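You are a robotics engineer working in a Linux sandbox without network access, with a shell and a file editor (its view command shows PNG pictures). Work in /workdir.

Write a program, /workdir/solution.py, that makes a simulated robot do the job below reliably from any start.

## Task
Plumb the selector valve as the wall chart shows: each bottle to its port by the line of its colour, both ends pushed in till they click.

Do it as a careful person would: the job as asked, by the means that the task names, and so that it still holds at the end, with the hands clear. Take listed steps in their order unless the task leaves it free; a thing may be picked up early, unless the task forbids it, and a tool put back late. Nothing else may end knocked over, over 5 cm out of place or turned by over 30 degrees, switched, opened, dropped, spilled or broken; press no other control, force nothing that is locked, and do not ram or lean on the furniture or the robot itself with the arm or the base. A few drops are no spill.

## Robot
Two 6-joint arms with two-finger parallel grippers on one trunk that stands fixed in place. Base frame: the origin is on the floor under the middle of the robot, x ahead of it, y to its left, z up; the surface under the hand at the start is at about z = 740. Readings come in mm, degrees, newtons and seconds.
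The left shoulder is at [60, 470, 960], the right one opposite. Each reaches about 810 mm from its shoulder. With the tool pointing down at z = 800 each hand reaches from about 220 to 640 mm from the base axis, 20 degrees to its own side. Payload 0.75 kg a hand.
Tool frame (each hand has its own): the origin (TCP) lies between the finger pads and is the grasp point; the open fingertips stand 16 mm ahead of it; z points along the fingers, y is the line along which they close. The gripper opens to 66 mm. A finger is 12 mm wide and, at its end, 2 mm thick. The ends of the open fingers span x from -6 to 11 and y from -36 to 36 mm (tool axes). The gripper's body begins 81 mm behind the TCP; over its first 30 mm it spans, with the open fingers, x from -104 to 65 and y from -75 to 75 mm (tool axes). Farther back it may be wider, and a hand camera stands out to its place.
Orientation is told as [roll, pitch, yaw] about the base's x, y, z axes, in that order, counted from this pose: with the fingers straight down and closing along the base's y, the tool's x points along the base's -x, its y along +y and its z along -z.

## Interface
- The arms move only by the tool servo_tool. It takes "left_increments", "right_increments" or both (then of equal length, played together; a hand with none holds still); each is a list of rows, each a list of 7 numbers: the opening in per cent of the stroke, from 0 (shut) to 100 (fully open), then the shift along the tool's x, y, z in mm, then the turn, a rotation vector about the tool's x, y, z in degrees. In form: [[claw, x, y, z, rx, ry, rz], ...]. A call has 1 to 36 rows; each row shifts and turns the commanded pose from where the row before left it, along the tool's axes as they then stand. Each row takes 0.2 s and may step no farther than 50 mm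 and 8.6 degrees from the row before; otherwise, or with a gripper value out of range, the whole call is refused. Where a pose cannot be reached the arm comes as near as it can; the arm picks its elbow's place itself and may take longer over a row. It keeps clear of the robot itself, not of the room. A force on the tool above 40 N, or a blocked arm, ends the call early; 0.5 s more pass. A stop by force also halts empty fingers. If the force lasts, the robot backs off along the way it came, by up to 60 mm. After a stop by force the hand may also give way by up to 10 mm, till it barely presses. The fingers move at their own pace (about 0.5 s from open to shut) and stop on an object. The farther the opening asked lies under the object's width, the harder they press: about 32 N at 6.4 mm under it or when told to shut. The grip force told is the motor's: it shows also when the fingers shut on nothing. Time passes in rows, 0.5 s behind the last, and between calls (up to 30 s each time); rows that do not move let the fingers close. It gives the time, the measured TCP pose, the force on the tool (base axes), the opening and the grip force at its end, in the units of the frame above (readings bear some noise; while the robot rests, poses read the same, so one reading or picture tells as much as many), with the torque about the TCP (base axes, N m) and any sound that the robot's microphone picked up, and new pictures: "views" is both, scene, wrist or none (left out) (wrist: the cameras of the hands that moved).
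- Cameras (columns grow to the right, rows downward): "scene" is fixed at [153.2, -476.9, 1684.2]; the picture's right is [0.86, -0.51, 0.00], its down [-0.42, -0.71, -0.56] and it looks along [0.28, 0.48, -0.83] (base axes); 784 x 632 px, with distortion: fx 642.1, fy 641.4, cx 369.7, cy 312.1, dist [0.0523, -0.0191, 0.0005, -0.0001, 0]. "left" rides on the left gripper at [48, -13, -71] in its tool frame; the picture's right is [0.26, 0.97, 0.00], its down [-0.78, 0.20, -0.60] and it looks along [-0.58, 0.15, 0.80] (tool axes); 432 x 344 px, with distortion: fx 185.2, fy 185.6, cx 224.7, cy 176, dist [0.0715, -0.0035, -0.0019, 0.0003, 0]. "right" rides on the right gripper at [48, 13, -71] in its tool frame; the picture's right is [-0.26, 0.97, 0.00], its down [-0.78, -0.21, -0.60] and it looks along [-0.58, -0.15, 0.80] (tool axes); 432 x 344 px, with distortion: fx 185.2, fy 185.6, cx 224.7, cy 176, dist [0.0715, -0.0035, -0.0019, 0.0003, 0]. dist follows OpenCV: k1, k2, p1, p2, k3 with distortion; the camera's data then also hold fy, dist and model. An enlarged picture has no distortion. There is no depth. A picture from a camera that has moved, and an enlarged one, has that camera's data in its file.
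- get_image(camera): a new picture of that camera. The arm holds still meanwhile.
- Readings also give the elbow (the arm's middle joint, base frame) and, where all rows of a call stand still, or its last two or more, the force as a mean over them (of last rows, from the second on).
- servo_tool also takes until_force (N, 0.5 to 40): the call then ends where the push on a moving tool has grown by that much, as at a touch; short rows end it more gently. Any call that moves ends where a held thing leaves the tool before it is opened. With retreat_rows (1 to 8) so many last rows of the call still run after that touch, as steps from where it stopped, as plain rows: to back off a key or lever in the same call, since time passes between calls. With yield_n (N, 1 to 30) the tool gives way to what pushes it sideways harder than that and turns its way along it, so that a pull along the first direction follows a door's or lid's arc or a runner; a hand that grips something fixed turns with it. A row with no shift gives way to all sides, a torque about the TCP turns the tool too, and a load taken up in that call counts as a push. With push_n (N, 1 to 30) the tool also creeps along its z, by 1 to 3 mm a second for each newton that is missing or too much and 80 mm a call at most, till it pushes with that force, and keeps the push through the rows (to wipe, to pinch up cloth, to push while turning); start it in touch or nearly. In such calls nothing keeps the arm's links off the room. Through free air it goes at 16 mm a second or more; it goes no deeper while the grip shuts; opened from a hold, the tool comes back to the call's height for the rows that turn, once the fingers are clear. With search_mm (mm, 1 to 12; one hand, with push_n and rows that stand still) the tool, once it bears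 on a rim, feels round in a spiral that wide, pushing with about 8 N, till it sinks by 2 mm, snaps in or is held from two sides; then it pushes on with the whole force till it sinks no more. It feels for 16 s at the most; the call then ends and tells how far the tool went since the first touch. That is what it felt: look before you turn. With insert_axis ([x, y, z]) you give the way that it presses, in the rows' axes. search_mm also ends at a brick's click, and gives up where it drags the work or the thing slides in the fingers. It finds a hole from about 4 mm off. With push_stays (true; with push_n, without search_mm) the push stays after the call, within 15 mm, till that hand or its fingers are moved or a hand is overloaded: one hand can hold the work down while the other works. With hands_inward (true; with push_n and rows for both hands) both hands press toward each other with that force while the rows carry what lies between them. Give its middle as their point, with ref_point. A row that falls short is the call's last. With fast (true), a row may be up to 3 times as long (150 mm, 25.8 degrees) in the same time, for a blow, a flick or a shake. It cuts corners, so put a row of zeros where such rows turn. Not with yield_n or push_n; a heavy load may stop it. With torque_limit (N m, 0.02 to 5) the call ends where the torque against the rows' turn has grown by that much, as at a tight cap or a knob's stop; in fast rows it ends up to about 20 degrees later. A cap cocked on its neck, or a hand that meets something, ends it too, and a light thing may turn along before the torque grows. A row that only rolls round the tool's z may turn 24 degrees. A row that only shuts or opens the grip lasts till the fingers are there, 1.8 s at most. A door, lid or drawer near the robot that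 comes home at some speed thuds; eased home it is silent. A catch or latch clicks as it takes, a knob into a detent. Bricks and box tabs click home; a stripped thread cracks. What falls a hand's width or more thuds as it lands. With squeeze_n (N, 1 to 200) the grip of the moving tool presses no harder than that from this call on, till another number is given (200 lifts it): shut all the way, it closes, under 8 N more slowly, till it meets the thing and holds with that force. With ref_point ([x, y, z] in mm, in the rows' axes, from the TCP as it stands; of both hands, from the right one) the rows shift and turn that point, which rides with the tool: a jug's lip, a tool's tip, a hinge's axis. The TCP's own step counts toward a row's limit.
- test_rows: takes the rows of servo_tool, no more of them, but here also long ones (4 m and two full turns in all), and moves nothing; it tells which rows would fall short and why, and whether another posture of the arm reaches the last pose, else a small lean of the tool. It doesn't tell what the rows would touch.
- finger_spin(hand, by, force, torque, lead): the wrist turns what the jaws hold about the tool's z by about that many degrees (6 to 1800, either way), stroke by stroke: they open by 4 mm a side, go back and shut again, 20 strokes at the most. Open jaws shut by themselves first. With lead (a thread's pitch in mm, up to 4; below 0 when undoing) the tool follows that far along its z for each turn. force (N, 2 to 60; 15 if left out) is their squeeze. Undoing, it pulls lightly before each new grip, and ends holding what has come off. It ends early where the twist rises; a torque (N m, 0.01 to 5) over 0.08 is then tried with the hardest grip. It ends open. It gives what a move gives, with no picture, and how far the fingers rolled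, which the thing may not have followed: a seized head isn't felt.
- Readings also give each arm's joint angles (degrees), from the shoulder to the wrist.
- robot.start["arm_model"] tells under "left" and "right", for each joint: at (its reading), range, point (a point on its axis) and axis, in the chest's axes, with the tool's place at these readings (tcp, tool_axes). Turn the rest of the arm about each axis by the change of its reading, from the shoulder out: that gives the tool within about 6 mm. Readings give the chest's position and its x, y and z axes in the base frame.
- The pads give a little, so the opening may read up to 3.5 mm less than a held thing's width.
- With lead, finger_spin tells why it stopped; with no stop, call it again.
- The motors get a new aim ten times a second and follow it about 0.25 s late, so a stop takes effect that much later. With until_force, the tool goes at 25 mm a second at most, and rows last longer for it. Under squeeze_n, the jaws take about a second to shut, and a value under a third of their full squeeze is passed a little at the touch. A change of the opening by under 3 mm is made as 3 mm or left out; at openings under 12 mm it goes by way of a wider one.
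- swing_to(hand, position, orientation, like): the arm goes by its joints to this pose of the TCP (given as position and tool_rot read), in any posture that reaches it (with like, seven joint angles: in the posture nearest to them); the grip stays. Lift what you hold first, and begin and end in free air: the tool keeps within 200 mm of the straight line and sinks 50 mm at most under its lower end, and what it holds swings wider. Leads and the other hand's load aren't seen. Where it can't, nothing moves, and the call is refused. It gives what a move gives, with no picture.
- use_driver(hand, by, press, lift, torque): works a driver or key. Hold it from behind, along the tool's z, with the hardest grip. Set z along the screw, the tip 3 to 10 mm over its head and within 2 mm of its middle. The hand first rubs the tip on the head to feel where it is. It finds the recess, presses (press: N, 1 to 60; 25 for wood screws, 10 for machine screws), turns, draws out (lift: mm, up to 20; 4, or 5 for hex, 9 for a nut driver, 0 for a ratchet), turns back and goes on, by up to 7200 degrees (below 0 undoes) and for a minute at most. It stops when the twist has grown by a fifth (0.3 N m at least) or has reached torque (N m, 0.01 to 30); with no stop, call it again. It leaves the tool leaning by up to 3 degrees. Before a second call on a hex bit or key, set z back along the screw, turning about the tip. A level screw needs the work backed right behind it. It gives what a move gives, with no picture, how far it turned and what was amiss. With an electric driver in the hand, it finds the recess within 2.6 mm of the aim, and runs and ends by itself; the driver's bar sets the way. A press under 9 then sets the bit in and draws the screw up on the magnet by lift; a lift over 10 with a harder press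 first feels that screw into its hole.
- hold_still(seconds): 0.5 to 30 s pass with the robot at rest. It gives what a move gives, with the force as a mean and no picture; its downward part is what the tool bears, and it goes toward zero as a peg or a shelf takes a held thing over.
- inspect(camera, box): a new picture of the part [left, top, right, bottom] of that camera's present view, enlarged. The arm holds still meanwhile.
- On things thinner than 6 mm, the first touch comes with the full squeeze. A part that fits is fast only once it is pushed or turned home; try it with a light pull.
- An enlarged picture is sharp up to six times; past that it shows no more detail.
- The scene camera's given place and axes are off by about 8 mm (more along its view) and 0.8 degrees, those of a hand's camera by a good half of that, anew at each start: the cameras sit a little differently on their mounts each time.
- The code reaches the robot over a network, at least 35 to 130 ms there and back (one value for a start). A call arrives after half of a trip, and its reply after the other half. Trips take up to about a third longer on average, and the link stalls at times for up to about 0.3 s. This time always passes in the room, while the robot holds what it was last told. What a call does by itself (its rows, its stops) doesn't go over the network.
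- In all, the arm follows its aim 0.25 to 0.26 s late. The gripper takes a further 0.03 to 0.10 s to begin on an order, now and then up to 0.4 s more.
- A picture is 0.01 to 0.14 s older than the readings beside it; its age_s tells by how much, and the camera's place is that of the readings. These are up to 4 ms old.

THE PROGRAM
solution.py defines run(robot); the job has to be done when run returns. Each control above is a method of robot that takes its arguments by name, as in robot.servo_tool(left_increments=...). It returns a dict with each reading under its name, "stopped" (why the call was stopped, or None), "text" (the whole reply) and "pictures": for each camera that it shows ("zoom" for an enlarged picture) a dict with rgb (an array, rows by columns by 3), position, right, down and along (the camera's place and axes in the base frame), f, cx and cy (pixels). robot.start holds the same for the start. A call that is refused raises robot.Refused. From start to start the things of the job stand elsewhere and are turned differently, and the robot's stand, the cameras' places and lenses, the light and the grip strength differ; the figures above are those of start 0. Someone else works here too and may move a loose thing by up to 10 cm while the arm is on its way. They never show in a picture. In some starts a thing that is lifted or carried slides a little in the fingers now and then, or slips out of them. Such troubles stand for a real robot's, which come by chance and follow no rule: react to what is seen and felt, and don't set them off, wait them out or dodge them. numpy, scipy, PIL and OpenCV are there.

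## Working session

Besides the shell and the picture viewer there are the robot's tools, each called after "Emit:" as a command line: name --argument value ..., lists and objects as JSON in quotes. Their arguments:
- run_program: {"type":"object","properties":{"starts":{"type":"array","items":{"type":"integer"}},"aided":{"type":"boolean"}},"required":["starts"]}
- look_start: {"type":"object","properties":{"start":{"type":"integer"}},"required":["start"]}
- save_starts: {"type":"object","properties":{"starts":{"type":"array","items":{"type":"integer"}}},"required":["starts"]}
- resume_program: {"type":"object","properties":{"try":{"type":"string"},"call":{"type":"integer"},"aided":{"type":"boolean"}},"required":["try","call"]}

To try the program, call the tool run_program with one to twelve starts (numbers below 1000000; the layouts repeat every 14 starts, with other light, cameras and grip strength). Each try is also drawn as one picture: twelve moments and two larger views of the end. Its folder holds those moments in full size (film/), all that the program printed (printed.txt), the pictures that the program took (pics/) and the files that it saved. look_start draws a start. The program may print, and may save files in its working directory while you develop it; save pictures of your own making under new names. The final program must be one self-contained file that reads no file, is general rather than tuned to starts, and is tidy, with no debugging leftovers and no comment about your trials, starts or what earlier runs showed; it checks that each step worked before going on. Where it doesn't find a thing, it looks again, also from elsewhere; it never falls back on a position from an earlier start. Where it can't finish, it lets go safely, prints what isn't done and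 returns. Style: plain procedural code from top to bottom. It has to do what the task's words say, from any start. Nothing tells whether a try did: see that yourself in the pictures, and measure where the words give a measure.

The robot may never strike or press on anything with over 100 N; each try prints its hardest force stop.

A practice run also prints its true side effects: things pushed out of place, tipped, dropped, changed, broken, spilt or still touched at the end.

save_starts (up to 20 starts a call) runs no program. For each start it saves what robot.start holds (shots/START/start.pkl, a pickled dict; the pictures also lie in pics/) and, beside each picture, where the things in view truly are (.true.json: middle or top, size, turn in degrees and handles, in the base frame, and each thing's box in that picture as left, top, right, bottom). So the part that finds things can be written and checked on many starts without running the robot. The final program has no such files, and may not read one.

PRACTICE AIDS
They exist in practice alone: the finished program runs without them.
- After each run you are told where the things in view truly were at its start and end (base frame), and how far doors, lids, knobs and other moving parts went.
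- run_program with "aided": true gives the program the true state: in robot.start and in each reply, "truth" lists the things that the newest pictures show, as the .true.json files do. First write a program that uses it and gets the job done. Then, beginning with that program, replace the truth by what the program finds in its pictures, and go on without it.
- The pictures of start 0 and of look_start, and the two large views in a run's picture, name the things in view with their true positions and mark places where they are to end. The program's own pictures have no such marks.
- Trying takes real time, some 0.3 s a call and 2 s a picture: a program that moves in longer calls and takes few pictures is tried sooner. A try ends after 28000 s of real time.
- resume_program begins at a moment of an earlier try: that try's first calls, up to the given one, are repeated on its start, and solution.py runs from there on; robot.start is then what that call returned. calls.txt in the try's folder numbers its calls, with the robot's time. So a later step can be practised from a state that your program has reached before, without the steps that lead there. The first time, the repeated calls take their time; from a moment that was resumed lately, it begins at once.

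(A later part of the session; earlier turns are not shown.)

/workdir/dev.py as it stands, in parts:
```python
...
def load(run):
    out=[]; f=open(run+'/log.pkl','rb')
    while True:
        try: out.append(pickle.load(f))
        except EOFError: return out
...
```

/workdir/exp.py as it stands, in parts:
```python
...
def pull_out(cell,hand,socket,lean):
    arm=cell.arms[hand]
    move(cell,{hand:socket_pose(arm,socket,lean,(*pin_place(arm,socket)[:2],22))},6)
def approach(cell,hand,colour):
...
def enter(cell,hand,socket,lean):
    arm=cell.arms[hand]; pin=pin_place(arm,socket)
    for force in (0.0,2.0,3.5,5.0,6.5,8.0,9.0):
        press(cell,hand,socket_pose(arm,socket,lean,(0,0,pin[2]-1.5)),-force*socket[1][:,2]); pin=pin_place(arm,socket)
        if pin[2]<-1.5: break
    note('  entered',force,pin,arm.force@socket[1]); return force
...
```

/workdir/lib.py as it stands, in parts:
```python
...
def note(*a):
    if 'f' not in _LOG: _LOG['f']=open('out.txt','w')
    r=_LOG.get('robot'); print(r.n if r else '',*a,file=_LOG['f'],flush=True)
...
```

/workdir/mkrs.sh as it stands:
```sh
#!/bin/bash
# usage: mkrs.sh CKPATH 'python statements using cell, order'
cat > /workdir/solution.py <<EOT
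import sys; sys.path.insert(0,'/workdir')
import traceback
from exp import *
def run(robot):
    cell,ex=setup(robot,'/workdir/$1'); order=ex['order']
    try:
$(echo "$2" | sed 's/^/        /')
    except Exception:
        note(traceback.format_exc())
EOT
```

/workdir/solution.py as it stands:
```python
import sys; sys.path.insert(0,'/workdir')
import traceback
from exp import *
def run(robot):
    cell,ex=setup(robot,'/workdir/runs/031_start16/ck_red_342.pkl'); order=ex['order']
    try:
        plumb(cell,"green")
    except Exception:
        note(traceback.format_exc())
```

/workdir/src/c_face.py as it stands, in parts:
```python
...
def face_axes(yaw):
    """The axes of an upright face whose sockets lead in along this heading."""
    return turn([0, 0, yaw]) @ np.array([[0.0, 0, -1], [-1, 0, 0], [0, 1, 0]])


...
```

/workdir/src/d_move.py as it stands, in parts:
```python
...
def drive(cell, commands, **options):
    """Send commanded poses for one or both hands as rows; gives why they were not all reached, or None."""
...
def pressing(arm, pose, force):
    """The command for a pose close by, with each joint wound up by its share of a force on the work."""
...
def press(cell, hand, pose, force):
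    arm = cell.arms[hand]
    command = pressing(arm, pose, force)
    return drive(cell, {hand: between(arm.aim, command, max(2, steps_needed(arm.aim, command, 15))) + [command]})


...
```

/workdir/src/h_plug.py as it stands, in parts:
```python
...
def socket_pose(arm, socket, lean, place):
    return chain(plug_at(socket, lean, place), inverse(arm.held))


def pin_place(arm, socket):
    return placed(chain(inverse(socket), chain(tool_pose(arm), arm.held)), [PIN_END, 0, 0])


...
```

Emit:
resume_program --try "031_start16" --call 342

```text
start 16: the program ran to its end; ended at 573 s after 108 calls; force stops 0; side effects: none; picture: runs/032_start16/film.png
truly, at the start (base frame, mm): green line middle [216.0, 63.0, 743.0]; green connector middle [230.0, 304.0, 747.0], turned -8.0 degrees; green connector middle [202.0, -177.0, 747.0], turned -11.0 degrees; red line middle [276.0, 81.0, 743.0]; red connector middle [267.0, 322.0, 747.0], turned -10.0 degrees; red connector middle [285.0, -160.0, 747.0], turned -3.0 degrees; purple line middle [385.0, 40.0, 743.0]; purple connector middle [325.0, 260.0, 747.0], turned -15.0 degrees; purple connector middle [438.0, -186.0, 747.0], turned -12.0 degrees; yellow line middle [412.0, 102.0, 743.0]; yellow connector middle [364.0, 338.0, 747.0], turned 0.0 degrees; yellow connector middle [461.0, -133.0, 747.0], turned 5.0 degrees; blue line middle [382.0, 53.0, 744.0]; blue connector middle [437.0, 270.0, 747.0], turned -170.0 degrees; blue connector middle [345.0, -165.0, 747.0], turned -20.0 degrees; selector valve middle [581.0, -67.0, 797.0], turned -87.0 degrees
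truly, at the end (base frame, mm): green line middle [430.0, 56.0, 764.0]; green connector middle [524.0, 218.0, 780.0], turned -101.0 degrees; green connector middle [520.0, -113.0, 780.0], turned -58.0 degrees; red line middle [435.0, 148.0, 764.0]; red connector middle [526.0, 318.0, 780.0], turned 96.0 degrees; red connector middle [516.0, -28.0, 780.0], turned -87.0 degrees; purple line middle [402.0, 27.0, 756.0]; purple connector middle [522.0, 118.0, 780.0], turned 5.0 degrees; purple connector middle [517.0, -71.0, 780.0], turned -14.0 degrees; yellow line middle [427.0, 119.0, 757.0]; yellow connector middle [525.0, 268.0, 780.0], turned 77.0 degrees; yellow connector middle [513.0, 15.0, 780.0], turned -85.0 degrees; blue line middle [432.0, 16.0, 759.0]; blue connector middle [523.0, 168.0, 780.0], turned -75.0 degrees; blue connector middle [523.0, -156.0, 780.0], turned 125.0 degrees; rotor plate middle [385.0, -515.0, 744.0], turned -90.0 degrees
```

```bash
cd /workdir && head -52 runs/032_start16/out.txt | cut -c1-150
```

```text
0 green pick left
3    seen left green [227.15 304.64 753.69] 86 1.65 755.0
3    style (30, 10, 10) -3.7
3    style (5, 12, 0) 12.0
5    plug 12 [225.15 302.07 751.49] [-0.7  -0.89 -0.01] 1.65
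7    plug 0 [225.53 301.1  751.28] [-0.39 -0.39 -0.  ] 1.65
9    plug 0 [225.62 300.56 751.17] [-0.5  -0.33 -0.  ] 1.65
9    miss [-0.04 -0.96  0.12]
10    gap 12.5 [ 2.74  1.69 12.57]
11    park [303.08 318.72 762.99] 86 22
19    seen left green [308.   323.65 754.47] 80 1.71 755.0
19    style (30, 0, 0) 24.7
21    plug 12 [305.37 320.32 752.59] [ 1.16 -0.28  0.  ] 1.71
23    plug 0 [306.16 318.79 752.51] [-0.46 -0.05 -0.  ] 1.67
25    plug 0 [306.45 318.68 752.56] [-0.06 -0.24 -0.  ] 1.67
25    miss [ 0.27 -0.35  0.48]
26    gap 12.2 [ 0.72  0.36 13.26]
26 green pick right
29    seen right green [ 209.6  -147.08  754.22] -98 1.75 762.5
29    style (30, -10, -10) -3.2
29    style (5, -24, 0) 10.8
31    plug 12 [ 207.32 -144.61  754.91] [ 0.53  1.15 -0.01] 1.73
33    plug 0 [ 206.9  -144.51  754.42] [ 3.02  1.13 -0.03] 1.74
39    plug 0 [ 207.13 -144.15  754.6 ] [ 3.    1.29 -0.03] 1.74
41    miss [ 1.61 -2.19  1.64]
42    gap 13.0 [ 1.22  1.6  13.09]
43    park [ 308.86 -138.82  770.52] -68 26
51    seen right green [ 310.79 -143.78  758.18] -69 1.85 762.5
51    style (30, 0, 0) 25.3
53    plug 12 [ 307.57 -140.09  759.15] [ 0.66  0.31 -0.  ] 1.78
55    plug 0 [ 307.79 -139.32  758.6 ] [ 0.81  0.19 -0.  ] 1.8
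60    plug 0 [ 307.96 -138.89  758.59] [ 1.21  0.14 -0.  ] 1.77
60    miss [-0.31 -1.09  0.97]
61    gap 12.2 [ 1.35  1.09 12.76]
63    held left [ 0.51 -0.27 12.86] [   0.31 -151.21    3.17] 1.71 12.2
64    held right [ 0.45  0.45 13.04] [   0.69 -150.08    1.19] 1.71 12.2
64 green insert left
64    lean -0.0 48
65    lean -0.0 48
66    face left [(3, array([-0.14, -0.54,  0.08]), 0.1), None]
67    held left [-0.06 -0.08 13.48] [  -0.21 -151.49    2.73] 1.59 12.2
67    lean -0.0 24
70    held left [ 0.19 -0.11 13.21] [  -0.46 -151.37    3.  ] 1.62 12.2
71    hole [(0.97, array([ 0.21, -0.64]))]
74    push 0.0 [-0.47  0.29  0.8 ] [-0.91 -0.5   4.12]
75    push 2.0 [-0.47  0.38 -0.55] [-2.96  1.8   6.37]
76    push 3.5 [-0.29  0.45 -1.98] [-3.69  1.8   9.49]
77    HEARD snap
77    jab 9.0 [-0.28 -0.15 -9.04] [-2.38  7.3   5.46]
83    face left [(3, array([ 0.13, -0.54, -0.58]), -0.1), None]
84    standing left green [-0.43  0.85 -1.72] 1.7
86 green insert right
```

```bash
cd /workdir && grep -E "insert|push|jab|HEARD|MOVED|face right" runs/031_start10/out.txt | cut -c1-130 | head -120
```

```text
73 blue insert left
83    push 0.0 [ 0.43 -0.31  2.41] [-10.93   3.6    5.01]
84    push 2.0 [ 0.21 -0.42  1.33] [ 4.46 -2.9   0.7 ]
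85    push 3.5 [ 0.37 -0.25  0.12] [-7.16  2.    6.62]
86    push 5.0 [ 0.33 -0.78 -0.4 ] [ 4.17 -1.8   5.21]
87    push 6.5 [ 0.16 -0.49 -1.15] [ 8.48 -6.9   4.66]
88    push 8.0 [ 0.39 -0.41 -2.3 ] [-7.44  1.9  13.29]
89    HEARD snap
89    jab 9.0 [ 0.79 -0.88 -7.85] [-14.18   4.9   12.65]
98 blue insert right
100    face right [(8, array([0.24, 0.23, 0.73]), 0.0), (8, array([0.24, 0.22, 0.72]), 0.0)]
108    push 0.0 [ 0.38 -0.33  0.22] [3.33 0.6  3.44]
109    push 2.0 [ 0.07 -0.44 -0.13] [ 8.48  5.5  11.12]
110    push 3.5 [ 0.17 -0.28 -1.91] [-2.31 -4.7   3.22]
111    jab 9.0 [ 0.9   0.33 -7.59] [5.02 2.6  9.33]
112    HEARD snap
112    jab 10.0 [  2.8   -0.27 -16.94] [5.92 4.5  4.07]
118    face right [(8, array([ 2.94, -0.25, -4.28]), 2.1), (8, array([ 2.95, -0.35, -4.39]), 2.2)]
118    FACE MOVED [ 518.02 -204.31  786.57]
146 yellow insert left
156    push 0.0 [-1.91 -1.1   2.61] [ 1.19  2.1  -0.28]
157    push 2.0 [-2.07 -1.47  1.38] [-4.6   0.9   3.98]
158    push 3.5 [-0.51  0.2   0.33] [-4.09 -3.4   5.69]
159    push 5.0 [ 0.17 -0.07 -0.9 ] [-6.95  2.7   8.  ]
160    push 6.5 [ 0.09  0.07 -2.08] [-2.27  3.3   8.14]
161    jab 9.0 [-0.19  0.19 -3.85] [-0.6   2.2   7.73]
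162    HEARD snap
162    jab 10.0 [-0.13  0.03 -8.75] [-6.64  2.7   6.94]
171 yellow insert right
173    face right [(8, array([-0.23, -0.28,  0.12]), 0.1), (8, array([-0.21, -0.29,  0.1 ]), 0.1)]
181    push 0.0 [ 0.13 -0.33  1.66] [9.18 2.3  5.36]
182    push 2.0 [ 0.39 -0.26  0.71] [3.48 2.3  4.74]
183    push 3.5 [-0.11 -0.3  -1.14] [10.7   4.4  11.18]
184    push 5.0 [-0.11 -0.3  -0.99] [ 5.48 -2.1   9.76]
185    push 6.5 [ 0.11 -0.59 -2.05] [-8.88 -3.5   3.71]
186    jab 9.0 [-0.73  1.54 -8.27] [2.1  0.   6.57]
187    jab 10.0 [  2.61   2.17 -20.59] [-3.86 -3.6  -1.45]
191    face right [(7, array([ 1.51, -0.18, -9.08]), -2.7), (7, array([ 1.52, -0.33, -9.22]), -3.0)]
191    FACE MOVED [ 526.28 -208.67  786.57]
199    push 0.0 [-0.33  0.32  3.2 ] [3.04 1.7  1.71]
200    push 2.0 [0.28 0.46 1.  ] [-5.2 -0.2 -0.1]
201    push 3.5 [ 0.32  0.69 -0.82] [5.39 1.2  6.04]
202    push 5.0 [ 0.56  0.77 -1.8 ] [5.42 1.9  8.29]
203    jab 9.0 [-0.03  0.98 -5.8 ] [-0.11  0.8   3.81]
204    jab 10.0 [ -0.11   1.75 -10.89] [-7.06 -1.8   0.09]
208    face right [(8, array([ 1.07, -0.09, -0.83]), -0.1), (8, array([ 1.08, -0.14, -0.88]), -0.2)]
216    push 0.0 [0.63 0.61 2.28] [4.69 1.8  1.27]
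217    push 2.0 [ 0.51  0.35 -0.85] [4.98 1.7  3.09]
218    push 3.5 [ 0.46  0.23 -2.19] [6.89 1.6  7.39]
219    jab 9.0 [ 0.03  0.34 -6.29] [2.79 2.4  5.46]
220    jab 10.0 [  0.13   1.04 -11.8 ] [-1.58 -4.2   0.62]
224    face right [(8, array([ 3.08, -0.48,  0.52]), 0.5), (8, array([ 3.07, -0.46,  0.55]), 0.6)]
232    push 0.0 [-0.03  0.84  2.56] [7.92 4.9  5.37]
233    push 2.0 [-0.26  0.82  2.46] [11.02  4.5   8.88]
234    push 3.5 [-0.16  1.19  0.55] [6.13 3.2  7.37]
235    push 5.0 [-0.34  1.06  0.1 ] [12.    4.9  12.47]
236    push 6.5 [-0.57  0.94 -1.72] [ 5.72  4.4  10.97]
237    HEARD snap
237    jab 9.0 [-0.6   1.15 -8.58] [3.35 0.4  6.31]
243    face right [(8, array([ 2.94, -0.31, -0.49]), 0.0), (8, array([ 2.94, -0.33, -0.5 ]), 0.0)]
275 purple insert left
291    push 0.0 [ 0.61 -0.74  2.23] [-9.39  4.    4.66]
292    push 2.0 [-0.01 -0.55  2.19] [ 6.99 -3.2   2.46]
293    push 3.5 [-0.05 -0.02  1.02] [-4.48  1.2   5.86]
294    push 5.0 [ 0.1  -0.02  0.52] [-4.22  2.    6.82]
295    push 6.5 [ 0.13 -0.28 -0.74] [-2.05  1.1   8.12]
296    push 8.0 [ 0.18 -0.41 -1.51] [-3.23  0.   10.55]
297    jab 9.0 [ 0.23 -0.13 -2.5 ] [ 0.14 -0.7   7.48]
298    jab 10.0 [ 0.36 -0.26 -2.61] [-4.62  2.1  10.54]
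299    HEARD snap
299    jab 11.0 [-0.5  -0.03 -7.02] [-3.55 -0.3   8.38]
308 purple insert right
310    face right [(7, array([ 2.41,  0.12, -0.47]), 0.0), (7, array([ 2.42,  0.12, -0.47]), 0.0)]
318    push 0.0 [-1.38  0.3   0.36] [3.05 1.8  3.1 ]
319    push 2.0 [ 0.18 -0.66  0.18] [0.5 1.4 4. ]
320    push 3.5 [ 0.63 -0.68 -1.16] [-3.5  -2.5   2.56]
321    push 5.0 [ 0.35 -0.22 -2.04] [ 6.41  3.6  10.27]
322    jab 9.0 [ 0.56 -0.11 -7.11] [3.53 0.5  6.24]
323    HEARD snap
323    jab 10.0 [  0.75  -0.01 -10.89] [4.84 5.6  7.66]
329    face right [(7, array([ 2.62, -0.44, -2.59]), -0.0), (7, array([ 2.61, -0.41, -2.59]), -0.0)]
361 red insert left
371    push 0.0 [ 0.22 -0.6   2.45] [-5.26  3.7   5.65]
372    push 2.0 [-0.31 -0.65  1.52] [ 1.14 -5.    2.28]
373    push 3.5 [-0.22 -0.52  1.51] [ 2.05 -5.5   4.04]
374    push 5.0 [-0.12 -0.3   0.13] [-2.14 -4.3   6.47]
375    push 6.5 [ 0.13 -0.02 -1.36] [-2.51  1.1   8.47]
376    push 8.0 [ 0.19 -0.42 -1.77] [-6.48  1.1  11.41]
377    HEARD snap
377    jab 9.0 [-0.31  0.04 -7.54] [-4.17  1.4   7.49]
386 red insert right
388    face right [(4, array([ 2.12, -0.19, -2.7 ]), -0.1), (4, array([ 2.12, -0.23, -2.74]), -0.2)]
396    push 0.0 [ 0.37 -0.69  1.39] [ 0.4  -1.8   1.56]
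397    push 2.0 [ 0.45 -0.25  0.1 ] [ 6.06 -2.    5.03]
398    push 3.5 [ 0.24 -0.52 -1.38] [7.85 1.9  8.73]
399    push 5.0 [ 0.24 -0.87 -1.36] [-2.59 -3.3   5.43]
400    push 6.5 [ 0.25 -0.44 -2.01] [ 5.6 -1.5  9.3]
401    HEARD snap
401    jab 9.0 [ 0.36 -0.12 -9.1 ] [2.81 2.7  6.85]
407    face right [(5, array([ 2.32, -0.13, -3.8 ]), -0.4), (5, array([ 2.33, -0.13, -3.81]), -0.5)]
473 green insert left
483    push 0.0 [ 0.39 -0.1   2.66] [ 1.02 -1.2   1.48]
484    push 2.0 [ 0.4  -0.05  1.77] [ 0.78 -2.9   2.36]
485    push 3.5 [0.34 0.22 0.64] [-3.94  3.2   6.39]
486    push 5.0 [0.33 0.2  0.29] [-8.4   2.3   9.47]
487    push 6.5 [ 0.41  0.07 -0.53] [-1.75  1.8   8.99]
488    push 8.0 [ 0.4   0.01 -1.55] [-9.82  3.1  12.77]
489    HEARD snap
489    jab 9.0 [ 0.48  0.09 -6.92] [-10.56   5.6   11.4 ]
498 green insert right
500    face right [(4, array([ 1.59,  0.24, -3.66]), -0.2), (4, array([ 1.6 ,  0.26, -3.65]), -0.3)]
508    push 0.0 [ 0.7  -0.67  2.06] [2.98 1.6  1.84]
509    push 2.0 [0.14 0.33 0.34] [3.87 1.   6.  ]
510    push 3.5 [ 0.29  0.08 -0.69] [5.12 1.5  7.55]
511    push 5.0 [ 0.09  0.2  -2.57] [ 4.98  1.3  10.18]
512    HEARD snap
512    jab 9.0 [ 0.42  0.19 -8.32] [3.88 1.7  7.39]
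518    face right [(5, array([ 2.42,  0.14, -4.06]), -0.1), (5, array([ 2.43,  0.12, -4.09]), -0.2)]
532    face right [(5, array([ 2.48,  0.15, -4.18]), -0.2), (5, array([ 2.48,  0.14, -4.18]), -0.2)]
```

```bash
cd /workdir && awk '$1>=171 && $1<=246' runs/031_start10/out.txt | grep -E "held|hole|lean|standing" | cut -c1-130; python - <<'EOF'
from lib import *
L=load('runs/031_start10')
for i in (183,184,185,186,187,188,189,236,237):
    n,kw,r=L[i]; print(i,n,np.round(kw.get('right_increments',[[0]]),1).tolist(),r['right_grasp_force'],r['right_finger_gap'],r['time_s'])
EOF
```

```text
171    lean 0.0 40
172    lean 0.0 40
174    held right [ 0.82 -0.2  14.26] [   0.41 -150.25   -1.21] 1.74 12.3
174    lean 0.0 21
177    held right [ 1.11  0.09 13.26] [   0.41 -149.44   -2.  ] 1.73 12.3
178    hole [(0.98, array([-0.2 , -0.47]))]
189    lean 0.0 40
192    held right [ 1.15 -0.1  14.06] [  -0.56 -147.99   -0.74] 1.73 12.3
192    lean 0.0 19
195    held right [ 1.05 -0.21 13.99] [  -0.62 -147.78   -0.62] 1.7 12.3
196    hole [(0.96, array([ 0.23, -0.09]))]
206    lean 0.0 38
209    held right [ 1.09 -0.03 14.29] [  -0.52 -146.26   -1.85] 1.73 12.3
209    lean 0.0 19
212    held right [ 0.66 -0.16 15.17] [  -0.79 -146.3    -1.88] 1.68 12.3
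213    hole [(0.98, array([-0.01, -0.25]))]
222    lean 0.0 38
225    held right [ 1.49 -0.1  14.3 ] [  -0.59 -144.38   -2.3 ] 1.72 12.3
225    lean 0.0 20
228    held right [ 1.66  0.16 13.69] [  -0.41 -144.32   -0.85] 1.69 12.3
229    hole [(0.97, array([-0.05, -0.01]))]
244    standing right yellow [ 0.23  0.99 -1.91] 1.71
183 servo_tool [[0.0, -2.0, -0.1, 0.7, -0.2, -0.1, 0.2], [0.0, -2.0, -0.1, 0.7, -0.2, -0.1, 0.2], [0.0, 0.0, 0.0, 0.0, 0.0, -0.0, 0.0]] 29.1 12.3 228.8
184 servo_tool [[0.0, -4.8, -0.5, -2.4, -0.2, -0.2, 0.2], [0.0, -4.8, -0.4, -2.4, -0.2, -0.2, 0.2], [0.0, 0.0, 0.0, 0.0, 0.0, 0.0, 0.0]] 28.8 12.3 229.9
185 servo_tool [[0.0, -4.5, -1.1, -4.3, -0.2, -0.3, 0.4], [0.0, -4.6, -1.0, -4.3, -0.2, -0.3, 0.4], [0.0, 0.0, 0.0, 0.0, -0.0, 0.0, -0.0]] 28.4 12.3 231.1
186 servo_tool [[0.0, -10.1, -11.2, 26.1, 2.1, 0.1, 0.3], [0.0, 24.1, 10.2, -9.8, -0.7, 0.8, -1.5], [0.0, 0.0, 0.0, 0.0, 0.0, 0.0, 0.0]] 29.0 12.3 232.2
187 servo_tool [[0.0, -43.7, -19.1, 15.6, 1.1, -1.2, 2.8], [0.0, 38.8, 17.3, -15.1, -1.1, 1.5, -2.7], [0.0, 0.0, 0.0, 0.0, -0.0, -0.0, -0.0]] 29.1 12.3 233.4
188 servo_tool [[0.0, -3.7, 1.5, -4.2, -0.6, -0.1, -0.0], [0.0, -3.8, 1.6, -4.1, -0.6, -0.1, -0.0], [0.0, 0.0, 0.0, 0.0, -0.0, -0.0, -0.0]] 29.2 12.3 234.6
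189 servo_tool [[0.0, 3.0, 2.3, -10.6, -0.8, -0.4, 0.1], [0.0, 4.3, 0.3, -2.9, -0.1, -0.0, -0.0], [0.0, 4.3, 0.3, -2.9, -0.1, -0.0, -0.0], [0.0, 4.3, 0.3, -2.9, -0.1, -0.0, -0.0], [0.0, 4.3, 0.3, -2.9, -0.1, -0.0, -0.0], [0.0, 4.3, 0.3, -2.9, -0.1, -0.0, -0.0], [0.0, 4.3, 0.3, -2.9, -0.1, -0.0, -0.0], [0.0, 0.0, 0.0, 0.0, 0.0, 0.0, 0.0], [0.0, 0.0, 0.0, 0.0, 0.0, 0.0, 0.0]] 28.9 12.3 236.9
236 servo_tool [[0.0, -0.9, -1.4, 1.4, 0.1, -0.1, -0.1], [0.0, -0.9, -1.4, 1.4, 0.1, -0.1, -0.1], [0.0, 0.0, 0.0, 0.0, -0.0, 0.0, 0.0]] 29.2 12.3 294.8
237 servo_tool [[0.0, -23.5, -9.3, 11.0, 1.2, -0.4, 1.6], [0.0, 23.0, 10.2, -12.9, -1.0, 0.7, -1.6], [0.0, 0.0, 0.0, 0.0, 0.0, 0.0, 0.0]] 29.2 12.3 296.0
```

```bash
cd /workdir && cat >> exp.py <<'EOF'
def box_of(cell,hand):
    r=cell.robot.get_image(camera=hand)
    t=[t for t in r['truth'] if t['name']==('selector valve' if hand=='right' else 'bottle station')]
    return np.r_[t[0]['centre'][:2],t[0]['yaw']] if t else np.zeros(3)
def trial(cell,hand,colour,back,pulses,do_enter=True):
    arm=cell.arms[hand]
    socket,lean=approach(cell,hand,colour); n=-socket[1][:,2]
    b0=box_of(cell,hand); cell.heard=''
    f=enter(cell,hand,socket,lean) if do_enter else 0.0
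    for stroke,more in pulses:
        p=pin_place(arm,socket)
        if back:
            press(cell,hand,socket_pose(arm,socket,lean,p+[0,0,back]),0*n); note('  backed',pin_place(arm,socket))
        q=pin_place(arm,socket)
        go=pressing(arm,socket_pose(arm,socket,lean,p-[0,0,stroke]),(f+more)*n); rest=pressing(arm,socket_pose(arm,socket,lean,p-[0,0,3]),0.7*f*n)
        drive(cell,{hand:[go,rest,rest]},fast=True)
        note('  RESULT back',back,'pulse',stroke,more,'f',f,q,'->',pin_place(arm,socket),cell.heard[:4],'box',box_of(cell,hand)-b0)
        if 'snap' in cell.heard: break
    press(cell,hand,socket_pose(arm,socket,lean,pin_place(arm,socket)),np.zeros(3))
    pull_out(cell,hand,socket,lean); note('  out',cell.heard,box_of(cell,hand)-b0)
EOF
./mkrs.sh runs/031_start10/ck_blue_121.pkl 'take_line(cell,"yellow")
carry(cell,"left","yellow"); plug_in(cell,"left","yellow"); withdraw(cell,"left","yellow")
carry(cell,"right","yellow"); checkpoint(cell,"port1",order=order)
for rep in range(2):
    for back,p,e in ((0,[(9,8)],1),(3,[(9,8)],1),(3,[(9,16)],1),(0,[(6,22)],1),(0,[(12,12)],0)):
        trial(cell,"right","yellow",back,p,e)'
```

```text
(no output)
```

Emit:
resume_program --try "031_start10" --call 121 --aided true

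```text
start 10: the program ran to its end; ended at 411 s after 233 calls; force stops 0; side effects: ln yellow line b is still touched; picture: runs/033_start10/film.png
truly, at the start (base frame, mm): green line middle [222.0, -102.0, 743.0]; green connector middle [220.0, 139.0, 747.0], turned -4.0 degrees; green connector middle [224.0, -342.0, 747.0], turned -8.0 degrees; red line middle [274.0, -87.0, 743.0]; red connector middle [285.0, 153.0, 747.0], turned -15.0 degrees; red connector middle [263.0, -328.0, 747.0], turned -8.0 degrees; purple line middle [329.0, -42.0, 743.0]; purple connector middle [329.0, 199.0, 747.0], turned -7.0 degrees; purple connector middle [330.0, -283.0, 747.0], turned -5.0 degrees; yellow line middle [359.0, -60.0, 743.0]; yellow connector middle [359.0, 181.0, 747.0], turned -9.0 degrees; yellow connector middle [359.0, -301.0, 747.0], turned -8.0 degrees; blue line middle [391.0, -107.0, 743.0]; blue connector middle [394.0, 134.0, 747.0], turned -6.0 degrees; blue connector middle [388.0, -347.0, 747.0], turned -8.0 degrees; selector valve middle [552.0, -235.0, 797.0], turned -112.0 degrees
truly, at the end (base frame, mm): green line middle [222.0, -102.0, 743.0]; green connector middle [220.0, 139.0, 747.0], turned -4.0 degrees; green connector middle [224.0, -342.0, 747.0], turned -8.0 degrees; red line middle [274.0, -87.0, 743.0]; red connector middle [285.0, 153.0, 747.0], turned -15.0 degrees; red connector middle [263.0, -328.0, 747.0], turned -8.0 degrees; purple line middle [322.0, -42.0, 743.0]; purple connector middle [329.0, 199.0, 747.0], turned -3.0 degrees; purple connector middle [329.0, -283.0, 747.0], turned 0.0 degrees; yellow line middle [399.0, -19.0, 759.0]; yellow connector middle [490.0, 108.0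, 780.0], turned -4.0 degrees; yellow connector middle [534.0, -125.0, 782.0], turned -120.0 degrees; blue line middle [398.0, -130.0, 758.0]; blue connector middle [474.0, -291.0, 780.0], turned -174.0 degrees; selector valve middle [572.0, -248.0, 797.0], turned -119.0 degrees; bottle station middle [569.0, 86.0, 826.0], turned -68.0 degrees
```

```bash
cd /workdir && R=$(ls -d runs/033*); ls $R/*.pkl; grep -E "RESULT|  out|entered|Trace|Troub|held right" $R/out.txt | cut -c1-170
```

```text
runs/033_start10/ck_port1_51.pkl
runs/033_start10/log.pkl
24    held right [ 1.15 -0.4  13.73] [   0.39 -149.85   -0.86] 1.72 12.3
53    held right [ 1.85  0.19 13.24] [   0.23 -149.89   -1.34] 1.74 12.3
56    held right [ 1.64 -0.32 13.5 ] [  -0.   -149.97   -1.78] 1.73 12.3
63   entered 3.5 [ 0.21  0.57 -2.28] [7.22 3.6  8.66]
65   RESULT back 0 pulse 9 8 f 3.5 [ 0.21  0.57 -2.28] -> [ 0.37  0.42 -7.28]  box [0. 0. 0.]
68   out  [0. 0. 0.]
71    held right [ 1.7   0.   13.54] [  -0.31 -150.04   -2.38] 1.75 12.3
74    held right [ 1.93 -0.24 13.11] [  -0.4  -149.73   -2.39] 1.72 12.3
83   entered 6.5 [-0.04  0.62 -3.07] [ 6.75  4.3  13.24]
86   RESULT back 3 pulse 9 8 f 6.5 [ 0.47  0.25 -1.57] -> [-0.43  1.17 -4.82]  box [1. 0. 0.]
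89   out  [1. 0. 0.]
92    held right [ 2.21 -0.4  13.09] [   0.23 -149.59   -2.63] 1.74 12.3
95    held right [ 1.84 -0.08 13.6 ] [   0.12 -149.94   -1.92] 1.73 12.3
103   entered 5.0 [-0.2  -0.26 -2.28] [ 9.47  2.6  11.91]
106   RESULT back 3 pulse 9 16 f 5.0 [ 0.15 -0.64 -0.44] -> [-0.47  2.57 -9.68]  box [ 3. -1. -2.]
109   out  [ 3. -1. -2.]
112    held right [ 2.05 -0.12 13.62] [  -0.2  -145.92   -0.67] 1.72 12.3
115    held right [ 1.82 -0.36 14.19] [  -0.32 -145.83   -1.16] 1.69 12.3
121   entered 2.0 [ 3.43 -0.39 -1.81] [3.99 0.9  1.2 ]
123   RESULT back 0 pulse 6 22 f 2.0 [ 3.43 -0.39 -1.81] -> [  1.34   1.57 -10.85]  box [ 3. -2. -2.]
126   out  [ 3. -2. -2.]
129    held right [ 2.77 -0.67 13.67] [   0.36 -141.53    0.17] 1.69 12.3
132    held right [ 2.31 -0.53 14.54] [   0.57 -141.72    0.89] 1.65 12.3
138   RESULT back 0 pulse 12 12 f 0.0 [ 2.2  -0.89  2.09] -> [ 0.82 -0.01 -3.73]  box [0. 0. 0.]
141   out  [0. 0. 0.]
144    held right [ 2.53 -0.37 13.87] [   0.82 -141.86    0.81] 1.69 12.3
147    held right [ 2.41 -0.03 13.68] [   0.53 -141.98    1.38] 1.67 12.3
155   entered 5.0 [-0.09 -0.3  -1.56] [10.55  5.4  11.99]
157   RESULT back 0 pulse 9 8 f 5.0 [-0.09 -0.3  -1.56] -> [-0.6   0.34 -8.39]  box [ 2. -1. -1.]
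160   out  [ 2. -1. -1.]
163    held right [ 3.06 -0.34 13.58] [   0.98 -143.27    0.81] 1.7 12.3
166    held right [ 2.49  0.05 13.94] [   0.22 -143.4    -0.52] 1.68 12.3
173   entered 3.5 [ 0.17  0.15 -3.36] [9.45 2.8  9.3 ]
176   RESULT back 3 pulse 9 8 f 3.5 [ 0.61 -0.14 -1.36] -> [-0.08  0.16 -7.07]  box [ 1.  0. -1.]
179   out  [ 1.  0. -1.]
182    held right [ 2.63 -0.15 13.41] [   1.04 -142.94    0.36] 1.7 12.3
185    held right [ 2.91 -0.06 13.64] [   1.21 -142.31   -0.45] 1.69 12.3
191   entered 2.0 [ 0.81 -0.3  -1.52] [4.75 2.6  3.67]
194   RESULT back 3 pulse 9 16 f 2.0 [-0.58  1.49  2.3 ] -> [ 1.19  1.42 -6.45]  box [ 3. -1. -1.]
197   out  [ 3. -1. -1.]
200    held right [ 2.76 -0.26 13.7 ] [  -0.06 -139.88    0.04] 1.71 12.3
203    held right [ 3.34 -0.03 13.11] [   0.62 -139.17   -0.  ] 1.69 12.3
213   entered 8.0 [ 0.16  0.26 -2.06] [ 7.82  2.4  12.89]
215   RESULT back 0 pulse 6 22 f 8.0 [ 0.16  0.26 -2.06] -> [  1.36   3.28 -17.57]  box [ 7. -6. -4.]
218   out  [ 4. -6. -2.]
221    held right [ 3.11  0.06 13.46] [  -0.05 -134.71    2.97] 1.65 12.3
224    held right [ 3.19  0.44 13.71] [  -0.53 -134.75    3.14] 1.62 12.3
230   RESULT back 0 pulse 12 12 f 0.0 [ 1.61 -1.68  2.86] -> [-0.72  0.66 -3.64]  box [0. 0. 0.]
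233   out  [0. 0. 0.]
```

```bash
cd /workdir && cat >> exp.py <<'EOF'
def rel_truth(cell,hand,colour):
    T=cell.robot.get_image(camera=hand)['truth']
    b=[t for t in T if t['name']==('selector valve' if hand=='right' else 'bottle station')][0]
    c=min([t for t in T if t['name']==colour+' connector'],key=lambda t:np.linalg.norm(np.subtract(t['centre'],b['centre'])))
    A=face_axes((b['yaw']+180)%180-90)
    return np.r_[b['centre'][:2],b['yaw']],(np.array(c['centre'])-[*b['centre'][:2],780])@A-[0,0,50]
def slow(cell,hand,colour,down,steps=9):
    arm=cell.arms[hand]
    socket,lean=approach(cell,hand,colour); n=-socket[1][:,2]
    b0,_=rel_truth(cell,hand,colour); cell.heard=''
    f=enter(cell,hand,socket,lean)
    for k in range(steps):
        p=pin_place(arm,socket); f+=1.5
        press(cell,hand,socket_pose(arm,socket,lean,(0,0,p[2]-1.5)),f*n-down*UP*min(1,(k+1)/2))
        b,c=rel_truth(cell,hand,colour)
        note('  SLOW down',down,'f',f,pin_place(arm,socket),'F',arm.force@socket[1],cell.heard[:4],'box',b-b0,'plug',c)
        if 'snap' in cell.heard or np.linalg.norm(b-b0)>3: break
    press(cell,hand,socket_pose(arm,socket,lean,(0,0,pin_place(arm,socket)[2])),np.zeros(3))
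    pull_out(cell,hand,socket,lean); note('  out',cell.heard,box_of(cell,hand)-b0)
EOF
./mkrs.sh runs/033_start10/ck_port1_51.pkl 'for d in (0,5,10,15):
    slow(cell,"right","yellow",d)'
```

```text
(no output)
```

Emit:
resume_program --try "033_start10" --call 51 --aided true

```text
start 10: the program ran to its end; ended at 72 s after 4 calls; force stops 0; side effects: none; picture: runs/034_start10/film.png
truly, at the start (base frame, mm): green line middle [222.0, -102.0, 743.0]; green connector middle [220.0, 139.0, 747.0], turned -4.0 degrees; green connector middle [224.0, -342.0, 747.0], turned -8.0 degrees; red line middle [274.0, -87.0, 743.0]; red connector middle [285.0, 153.0, 747.0], turned -15.0 degrees; red connector middle [263.0, -328.0, 747.0], turned -8.0 degrees; purple line middle [329.0, -42.0, 743.0]; purple connector middle [329.0, 199.0, 747.0], turned -7.0 degrees; purple connector middle [330.0, -283.0, 747.0], turned -5.0 degrees; yellow line middle [359.0, -60.0, 743.0]; yellow connector middle [359.0, 181.0, 747.0], turned -9.0 degrees; yellow connector middle [359.0, -301.0, 747.0], turned -8.0 degrees; blue line middle [391.0, -107.0, 743.0]; blue connector middle [394.0, 134.0, 747.0], turned -6.0 degrees; blue connector middle [388.0, -347.0, 747.0], turned -8.0 degrees; selector valve middle [552.0, -235.0, 797.0], turned -112.0 degrees
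truly, at the end (base frame, mm): green line middle [222.0, -102.0, 743.0]; green connector middle [224.0, -342.0, 747.0], turned -8.0 degrees; red line middle [274.0, -87.0, 743.0]; red connector middle [285.0, 153.0, 747.0], turned -15.0 degrees; red connector middle [263.0, -328.0, 747.0], turned -8.0 degrees; purple line middle [329.0, -42.0, 743.0]; purple connector middle [329.0, 199.0, 747.0], turned -7.0 degrees; purple connector middle [330.0, -283.0, 747.0], turned -5.0 degrees; yellow line middle [359.0, -60.0, 743.0]; yellow connector middle [359.0, 181.0, 747.0], turned -9.0 degrees; yellow connector middle [359.0, -301.0, 747.0], turned -8.0 degrees; blue line middle [391.0, -107.0, 743.0]; blue connector middle [394.0, 134.0, 747.0], turned -6.0 degrees; blue connector middle [388.0, -347.0, 747.0], turned -8.0 degrees; bottle station middle [568.0, 85.0, 826.0], turned -68.0 degrees; selector valve middle [552.0, -235.0, 797.0], turned -112.0 degrees
```

```bash
cd /workdir && R=$(ls -d runs/034*); grep -E "SLOW|  out|entered|Trace|Troub|Error" $R/out.txt | cut -c1-170;  grep -E "held right" $R/out.txt | awk 'NR%2==0' | cut -c1-100
```

```text
4 Traceback (most recent call last):
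    raise Trouble(f"the {hand} hand has lost hold of the {colour} plug")
lib.Trouble: the right hand has lost hold of the yellow plug
```

Emit:
resume_program --try "033_start10" --call 172 --aided true

```text
start 10: the program ran to its end; ended at 327 s after 128 calls; force stops 0; side effects: ln yellow line b is still touched; picture: runs/035_start10/film.png
truly, at the start (base frame, mm): green line middle [222.0, -102.0, 743.0]; green connector middle [220.0, 139.0, 747.0], turned -4.0 degrees; green connector middle [224.0, -342.0, 747.0], turned -8.0 degrees; red line middle [274.0, -87.0, 743.0]; red connector middle [285.0, 153.0, 747.0], turned -15.0 degrees; red connector middle [263.0, -328.0, 747.0], turned -8.0 degrees; purple line middle [329.0, -42.0, 743.0]; purple connector middle [329.0, 199.0, 747.0], turned -7.0 degrees; purple connector middle [330.0, -283.0, 747.0], turned -5.0 degrees; yellow line middle [359.0, -60.0, 743.0]; yellow connector middle [359.0, 181.0, 747.0], turned -9.0 degrees; yellow connector middle [359.0, -301.0, 747.0], turned -8.0 degrees; blue line middle [391.0, -107.0, 743.0]; blue connector middle [394.0, 134.0, 747.0], turned -6.0 degrees; blue connector middle [388.0, -347.0, 747.0], turned -8.0 degrees; selector valve middle [552.0, -235.0, 797.0], turned -112.0 degrees
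truly, at the end (base frame, mm): green line middle [222.0, -102.0, 743.0]; green connector middle [224.0, -342.0, 747.0], turned -8.0 degrees; red line middle [274.0, -87.0, 743.0]; red connector middle [285.0, 153.0, 747.0], turned -15.0 degrees; red connector middle [263.0, -328.0, 747.0], turned -8.0 degrees; purple line middle [324.0, -42.0, 743.0]; purple connector middle [329.0, 199.0, 747.0], turned 1.0 degrees; purple connector middle [330.0, -283.0, 747.0], turned 0.0 degrees; yellow line middle [386.0, -28.0, 754.0]; yellow connector middle [490.0, 108.0, 780.0], turned -2.0 degrees; yellow connector middle [499.0, -129.0, 786.0], turned 159.0 degrees; blue line middle [398.0, -137.0, 758.0]; blue connector middle [469.0, -300.0, 780.0], turned -168.0 degrees; selector valve middle [561.0, -245.0, 797.0], turned -112.0 degrees; bottle station middle [569.0, 86.0, 826.0], turned -68.0 degrees
```

```bash
cd /workdir && R=$(ls -d runs/035*); grep -E "SLOW|  out|entered|Trace|Troub|Error" $R/out.txt | cut -c1-170;  grep -E "held right" $R/out.txt | awk 'NR%2==0' | cut -c1-100
```

```text
11   entered 2.0 [ 0.3  -0.62 -1.64] [7.92 2.5  7.58]
13   SLOW down 0 f 3.5 [ 0.14 -0.6  -2.32] F [5.54 1.6  8.06]  box [0. 0. 0.] plug [-86.95  -1.    21.02]
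15   SLOW down 0 f 5.0 [ 0.19 -0.78 -3.3 ] F [ 6.97  2.1  10.74]  box [0. 0. 0.] plug [-86.36  -1.    19.74]
17   SLOW down 0 f 6.5 [ 0.1  -1.01 -3.73] F [ 7.16  0.6  11.94]  box [0. 0. 0.] plug [-86.7   0.   18.8]
19   SLOW down 0 f 8.0 [ 0.07 -1.23 -4.13] F [-7.08 -1.1   5.95]  box [0. 0. 0.] plug [-86.7   0.   18.8]
21   SLOW down 0 f 9.5 [-0.31  0.03 -4.85] F [ 4.76 -2.6  13.91]  box [1. 0. 0.] plug [-86.7   0.   18.8]
23   SLOW down 0 f 11.0 [ 0.04  0.45 -8.57] F [ 2.42  0.2  12.27] snap box [1. 0. 0.] plug [-86.19   0.    14.36]
26   out snappop [0. 0. 0.]
42   entered 8.0 [-0.31 -0.83 -2.41] [ 3.52  0.2  10.84]
44   SLOW down 5 f 9.5 [-0.36 -0.66 -3.79] F [ 3.11  4.3  11.82]  box [0. 0. 0.] plug [-86.36  -1.    19.74]
46   SLOW down 5 f 11.0 [-0.42 -1.88 -4.56] F [ 6.66  8.8  14.54]  box [0. 0. 0.] plug [-86.36  -2.    19.74]
48   SLOW down 5 f 12.5 [-0.47 -2.33 -4.25] F [-8.52  1.3  11.08]  box [0. 0. 0.] plug [-86.36  -2.    19.74]
50   SLOW down 5 f 14.0 [-0.41 -2.31 -4.39] F [-9.6  -2.4  11.65]  box [0. 0. 0.] plug [-86.36  -1.    19.74]
52   SLOW down 5 f 15.5 [-0.48 -2.31 -4.45] F [-12.92  -4.    12.13]  box [0. 0. 0.] plug [-86.7  -1.   18.8]
54   SLOW down 5 f 17.0 [-0.44 -2.36 -4.61] F [-14.72  -0.5   11.78]  box [0. 0. 0.] plug [-86.7  -1.   18.8]
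56   SLOW down 5 f 18.5 [-0.51 -0.63 -7.84] F [-6.02 -4.6  13.19]  box [ 1.  0. -1.] plug [-84.33   0.    17.72]
58   SLOW down 5 f 20.0 [  3.66   1.29 -19.49] F [-2.41  3.9  16.42] snap box [ 5. -6. -2.] plug [-85.01   1.    14.55]
61   out snappop [ 2. -6.  0.]
74   entered 3.5 [-0.03  0.59 -1.83] [4.94 2.6  7.52]
76   SLOW down 10 f 5.0 [ 0.25  0.08 -2.13] F [1.52 8.4  8.35]  box [0. 0. 0.] plug [-85.67   0.    21.62]
78   SLOW down 10 f 6.5 [ 1.33 -9.64 -3.16] F [-3.7   7.6   5.03]  box [0. 0. 0.] plug [-84.73  -8.    21.28]
80   SLOW down 10 f 8.0 [  0.98 -10.29  -3.  ] F [-6.7  -0.4   5.82]  box [0. 0. 0.] plug [-84.73  -8.    21.28]
82   SLOW down 10 f 9.5 [  1.28 -10.07  -3.04] F [-13.15  -1.2    2.92]  box [0. 0. 0.] plug [-84.73  -8.    21.28]
84   SLOW down 10 f 11.0 [  1.08 -10.18  -3.09] F [-9.42 -3.3   6.21]  box [0. 0. 0.] plug [-84.73  -8.    21.28]
86   SLOW down 10 f 12.5 [  0.99 -10.09  -3.15] F [-6.41 -3.6   9.84]  box [0. 0. 0.] plug [-84.73  -8.    21.28]
88   SLOW down 10 f 14.0 [ 0.87 -9.96 -3.22] F [-9.42 -5.7   9.68]  box [0. 0. 0.] plug [-85.07  -8.    20.34]
90   SLOW down 10 f 15.5 [ 1.02 -9.65 -3.7 ] F [-3.98 -4.2  11.45]  box [0. 0. 0.] plug [-84.13  -7.    20.  ]
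92   SLOW down 10 f 17.0 [ 0.96 -9.34 -4.57] F [-7.74 -3.3  12.18]  box [ 1. -1. -1.] plug [-83.83  -7.    21.81]
95   out  [ 1. -1. -1.]
107   entered 2.0 [ 0.28  0.31 -1.76] [7.4 1.7 6.7]
109   SLOW down 15 f 3.5 [ 0.17 -7.94 -2.74] F [5.   7.5  6.76]  box [0. 0. 0.] plug [-85.34  -7.    23.46]
111   SLOW down 15 f 5.0 [ 0.7  -8.6  -2.47] F [-6.7   3.7   2.66]  box [0. 0. 0.] plug [-85.34  -7.    23.46]
113   SLOW down 15 f 6.5 [ 10.55 -15.33  -3.26] F [-4.62  0.5   1.02]  box [0. 0. 0.] plug [-75.29 -14.    21.75]
115   SLOW down 15 f 8.0 [ 11.39 -14.49  -3.43] F [ 9.37 -1.8  11.31]  box [0. 0. 0.] plug [-74.   -13.    22.32]
117   SLOW down 15 f 9.5 [ 11.01 -14.46  -3.54] F [ 8.04  1.   13.02]  box [0. 0. 0.] plug [-74.   -13.    22.32]
119   SLOW down 15 f 11.0 [  9.99 -14.19  -4.06] F [10.57  0.   15.87]  box [0. 0. 0.] plug [-75.29 -12.    21.75]
121   SLOW down 15 f 12.5 [  9.31 -13.73  -4.9 ] F [ 3.17  0.   13.91]  box [1. 0. 0.] plug [-75.29 -12.    21.75]
123   SLOW down 15 f 14.0 [  9.21 -13.09  -5.75] F [ 4.06  1.6  14.67]  box [1. 0. 0.] plug [-75.65 -11.    20.81]
125   SLOW down 15 f 15.5 [  8.66 -11.75  -8.33] F [ 5.17  3.1  14.83]  box [ 2. -1. -1.] plug [-76.08 -10.    20.64]
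128   out  [ 3. -1. -1.]
5    held right [ 1.84 -0.23 13.97] [   0.25 -149.58   -2.3 ] 1.74 12.3
32    held right [ 1.62 -0.05 14.25] [  -0.07 -149.23   -1.53] 1.74 12.3
67    held right [ 2.31 -0.08 13.88] [   1.29 -147.48    1.98] 1.72 12.3
101    held right [ 2.41 -0.03 11.3 ] [  -0.31 -167.13   -0.32] 1.75 12.3
```

```bash
cd /workdir && cat >> exp.py <<'EOF'
def var(cell,hand,colour,kind):
    arm=cell.arms[hand]
    socket,lean=approach(cell,hand,colour); n=-socket[1][:,2]
    b0,_=rel_truth(cell,hand,colour); cell.heard=''
    f=enter(cell,hand,socket,lean); tr=[]
    for k in range(12):
        p=pin_place(arm,socket); f+=1.5
        down=2.0 if kind=='B' else 0
        if kind=='C' and (p[2]<-3.5 or f>10):
            go=pressing(arm,socket_pose(arm,socket,lean,(0,0,p[2]-4)),(f+3)*n); rest=pressing(arm,socket_pose(arm,socket,lean,(0,0,p[2]-1.5)),(f-3)*n)
            drive(cell,{hand:[go,rest,rest]},fast=True)
        elif kind=='D':
            press(cell,hand,socket_pose(arm,socket,lean+(5 if k%2 else -5),(0,0,p[2]-1.5)),f*n)
        elif kind=='E':
            press(cell,hand,socket_pose(arm,socket,lean,p-[0,0,1.5]),f*n)
        else:
            press(cell,hand,socket_pose(arm,socket,lean,(0,0,p[2]-1.5)),f*n-down*UP)
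        p=pin_place(arm,socket); tr.append(np.round(p,1).tolist())
        if 'snap' in cell.heard or p[2]<-11: break
    b,c=rel_truth(cell,hand,colour)
    note('  VAR',kind,'f',f,cell.heard[:4] or 'NO','box',b-b0,'plug',np.round(c[2],1),tr[-3:])
    press(cell,hand,socket_pose(arm,socket,lean,(0,0,pin_place(arm,socket)[2])),np.zeros(3))
    pull_out(cell,hand,socket,lean)
EOF
./mkrs.sh runs/033_start10/ck_port1_51.pkl 'for k in "ABCDE"*3:
    var(cell,"right","yellow",k)'
```

```text
(no output)
```

Emit:
resume_program --try "033_start10" --call 172 --aided true

```text
start 10: the program ran to its end; ended at 601 s after 336 calls; force stops 0; side effects: ln yellow line b is still touched; picture: runs/036_start10/film.png
truly, at the start (base frame, mm): green line middle [222.0, -102.0, 743.0]; green connector middle [220.0, 139.0, 747.0], turned -4.0 degrees; green connector middle [224.0, -342.0, 747.0], turned -8.0 degrees; red line middle [274.0, -87.0, 743.0]; red connector middle [285.0, 153.0, 747.0], turned -15.0 degrees; red connector middle [263.0, -328.0, 747.0], turned -8.0 degrees; purple line middle [329.0, -42.0, 743.0]; purple connector middle [329.0, 199.0, 747.0], turned -7.0 degrees; purple connector middle [330.0, -283.0, 747.0], turned -5.0 degrees; yellow line middle [359.0, -60.0, 743.0]; yellow connector middle [359.0, 181.0, 747.0], turned -9.0 degrees; yellow connector middle [359.0, -301.0, 747.0], turned -8.0 degrees; blue line middle [391.0, -107.0, 743.0]; blue connector middle [394.0, 134.0, 747.0], turned -6.0 degrees; blue connector middle [388.0, -347.0, 747.0], turned -8.0 degrees; selector valve middle [552.0, -235.0, 797.0], turned -112.0 degrees
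truly, at the end (base frame, mm): green line middle [222.0, -102.0, 743.0]; green connector middle [224.0, -342.0, 747.0], turned -8.0 degrees; red line middle [274.0, -87.0, 743.0]; red connector middle [285.0, 153.0, 747.0], turned -15.0 degrees; red connector middle [263.0, -328.0, 747.0], turned -8.0 degrees; purple line middle [322.0, -42.0, 743.0]; purple connector middle [329.0, 199.0, 747.0], turned -2.0 degrees; purple connector middle [330.0, -283.0, 747.0], turned 0.0 degrees; yellow line middle [393.0, -23.0, 759.0]; yellow connector middle [490.0, 108.0, 780.0], turned -4.0 degrees; yellow connector middle [523.0, -130.0, 782.0], turned -68.0 degrees; blue line middle [399.0, -133.0, 758.0]; blue connector middle [528.0, 15.0, 780.0], turned -66.0 degrees; blue connector middle [475.0, -297.0, 780.0], turned -172.0 degrees; selector valve middle [572.0, -251.0, 797.0], turned -118.0 degrees; bottle station middle [569.0, 86.0, 826.0], turned -68.0 degrees
```

```bash
cd /workdir && R=$(ls -d runs/036*); grep -E "VAR|Trace|Troub|Error" $R/out.txt | cut -c1-170;  grep -E "held right" $R/out.txt | tail -1 | cut -c1-100
```

```text
19   VAR A f 12.5 snap box [1. 0. 0.] plug 14.4 [[-0.2, 0.1, -4.4], [-0.3, -0.2, -4.7], [-0.2, 0.1, -8.9]]
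42   VAR B f 14.0 snap box [0. 0. 0.] plug 14.0 [[-1.0, -0.0, -2.4], [-0.7, -0.0, -2.5], [-0.3, 0.2, -6.7]]
64   VAR C f 12.0 snap box [ 1.  0. -1.] plug 14.4 [[-0.7, 0.1, -5.3], [-0.6, 0.4, -10.1]]
87   VAR D f 14.0 NO box [ 8. -4. -3.] plug 18.1 [[-1.4, 4.1, -7.5], [-1.7, 2.4, -8.3], [-1.3, 5.2, -17.7]]
110   VAR E f 14.0 NO box [ 6. -2. -3.] plug 18.3 [[0.2, 0.3, -5.4], [-0.8, 0.7, -9.2], [-1.4, 1.4, -15.4]]
133   VAR A f 14.0 NO box [ 3. -2. -2.] plug 18.4 [[-0.6, 0.4, -4.7], [-0.7, 0.8, -6.4], [-0.6, 2.1, -11.3]]
154   VAR B f 11.0 snap box [ 0.  0. -1.] plug 15.2 [[-0.2, 0.6, -6.1], [-0.3, 0.3, -6.5], [-0.5, 0.1, -11.4]]
176   VAR C f 12.5 snap box [ 2. -1. -2.] plug 15.1 [[-0.7, -0.3, -2.6], [-0.9, 1.1, -5.9], [-1.4, 1.5, -11.3]]
198   VAR D f 12.5 NO box [ 5. -1. -2.] plug 18.4 [[-1.7, -1.1, -3.4], [-2.4, 5.2, -9.0], [-3.2, 2.4, -11.2]]
221   VAR E f 14.0 NO box [ 5. -2. -3.] plug 18.6 [[-1.1, 1.0, -7.4], [-1.1, 1.5, -10.3], [-1.4, 2.2, -14.5]]
244   VAR A f 14.0 NO box [ 5. -2. -2.] plug 18.3 [[-1.0, 0.6, -6.0], [-1.2, 2.1, -8.2], [-1.4, 2.9, -12.6]]
266   VAR B f 12.5 snap box [ 1. -1. -1.] plug 13.9 [[-0.0, -0.6, -6.6], [0.1, 0.2, -8.4], [-0.1, -0.1, -13.4]]
288   VAR C f 11.0 snap box [ 1. -1. -1.] plug 14.0 [[0.3, -0.5, -2.3], [-0.2, -0.3, -4.2], [0.3, 0.1, -9.9]]
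311   VAR D f 13.5 NO box [ 7. -2. -3.] plug 17.7 [[-0.5, 1.9, -4.4], [-1.2, 0.0, -8.2], [-2.5, 3.6, -14.5]]
334   VAR E f 12.5 NO box [ 4. -1. -2.] plug 18.9 [[0.4, -1.9, -5.9], [0.1, -0.6, -9.9], [-0.3, -0.4, -12.1]]
320    held right [ 8.67 -0.49 13.01] [   1.17 -110.5    -2.53] 1.37 12.3
```

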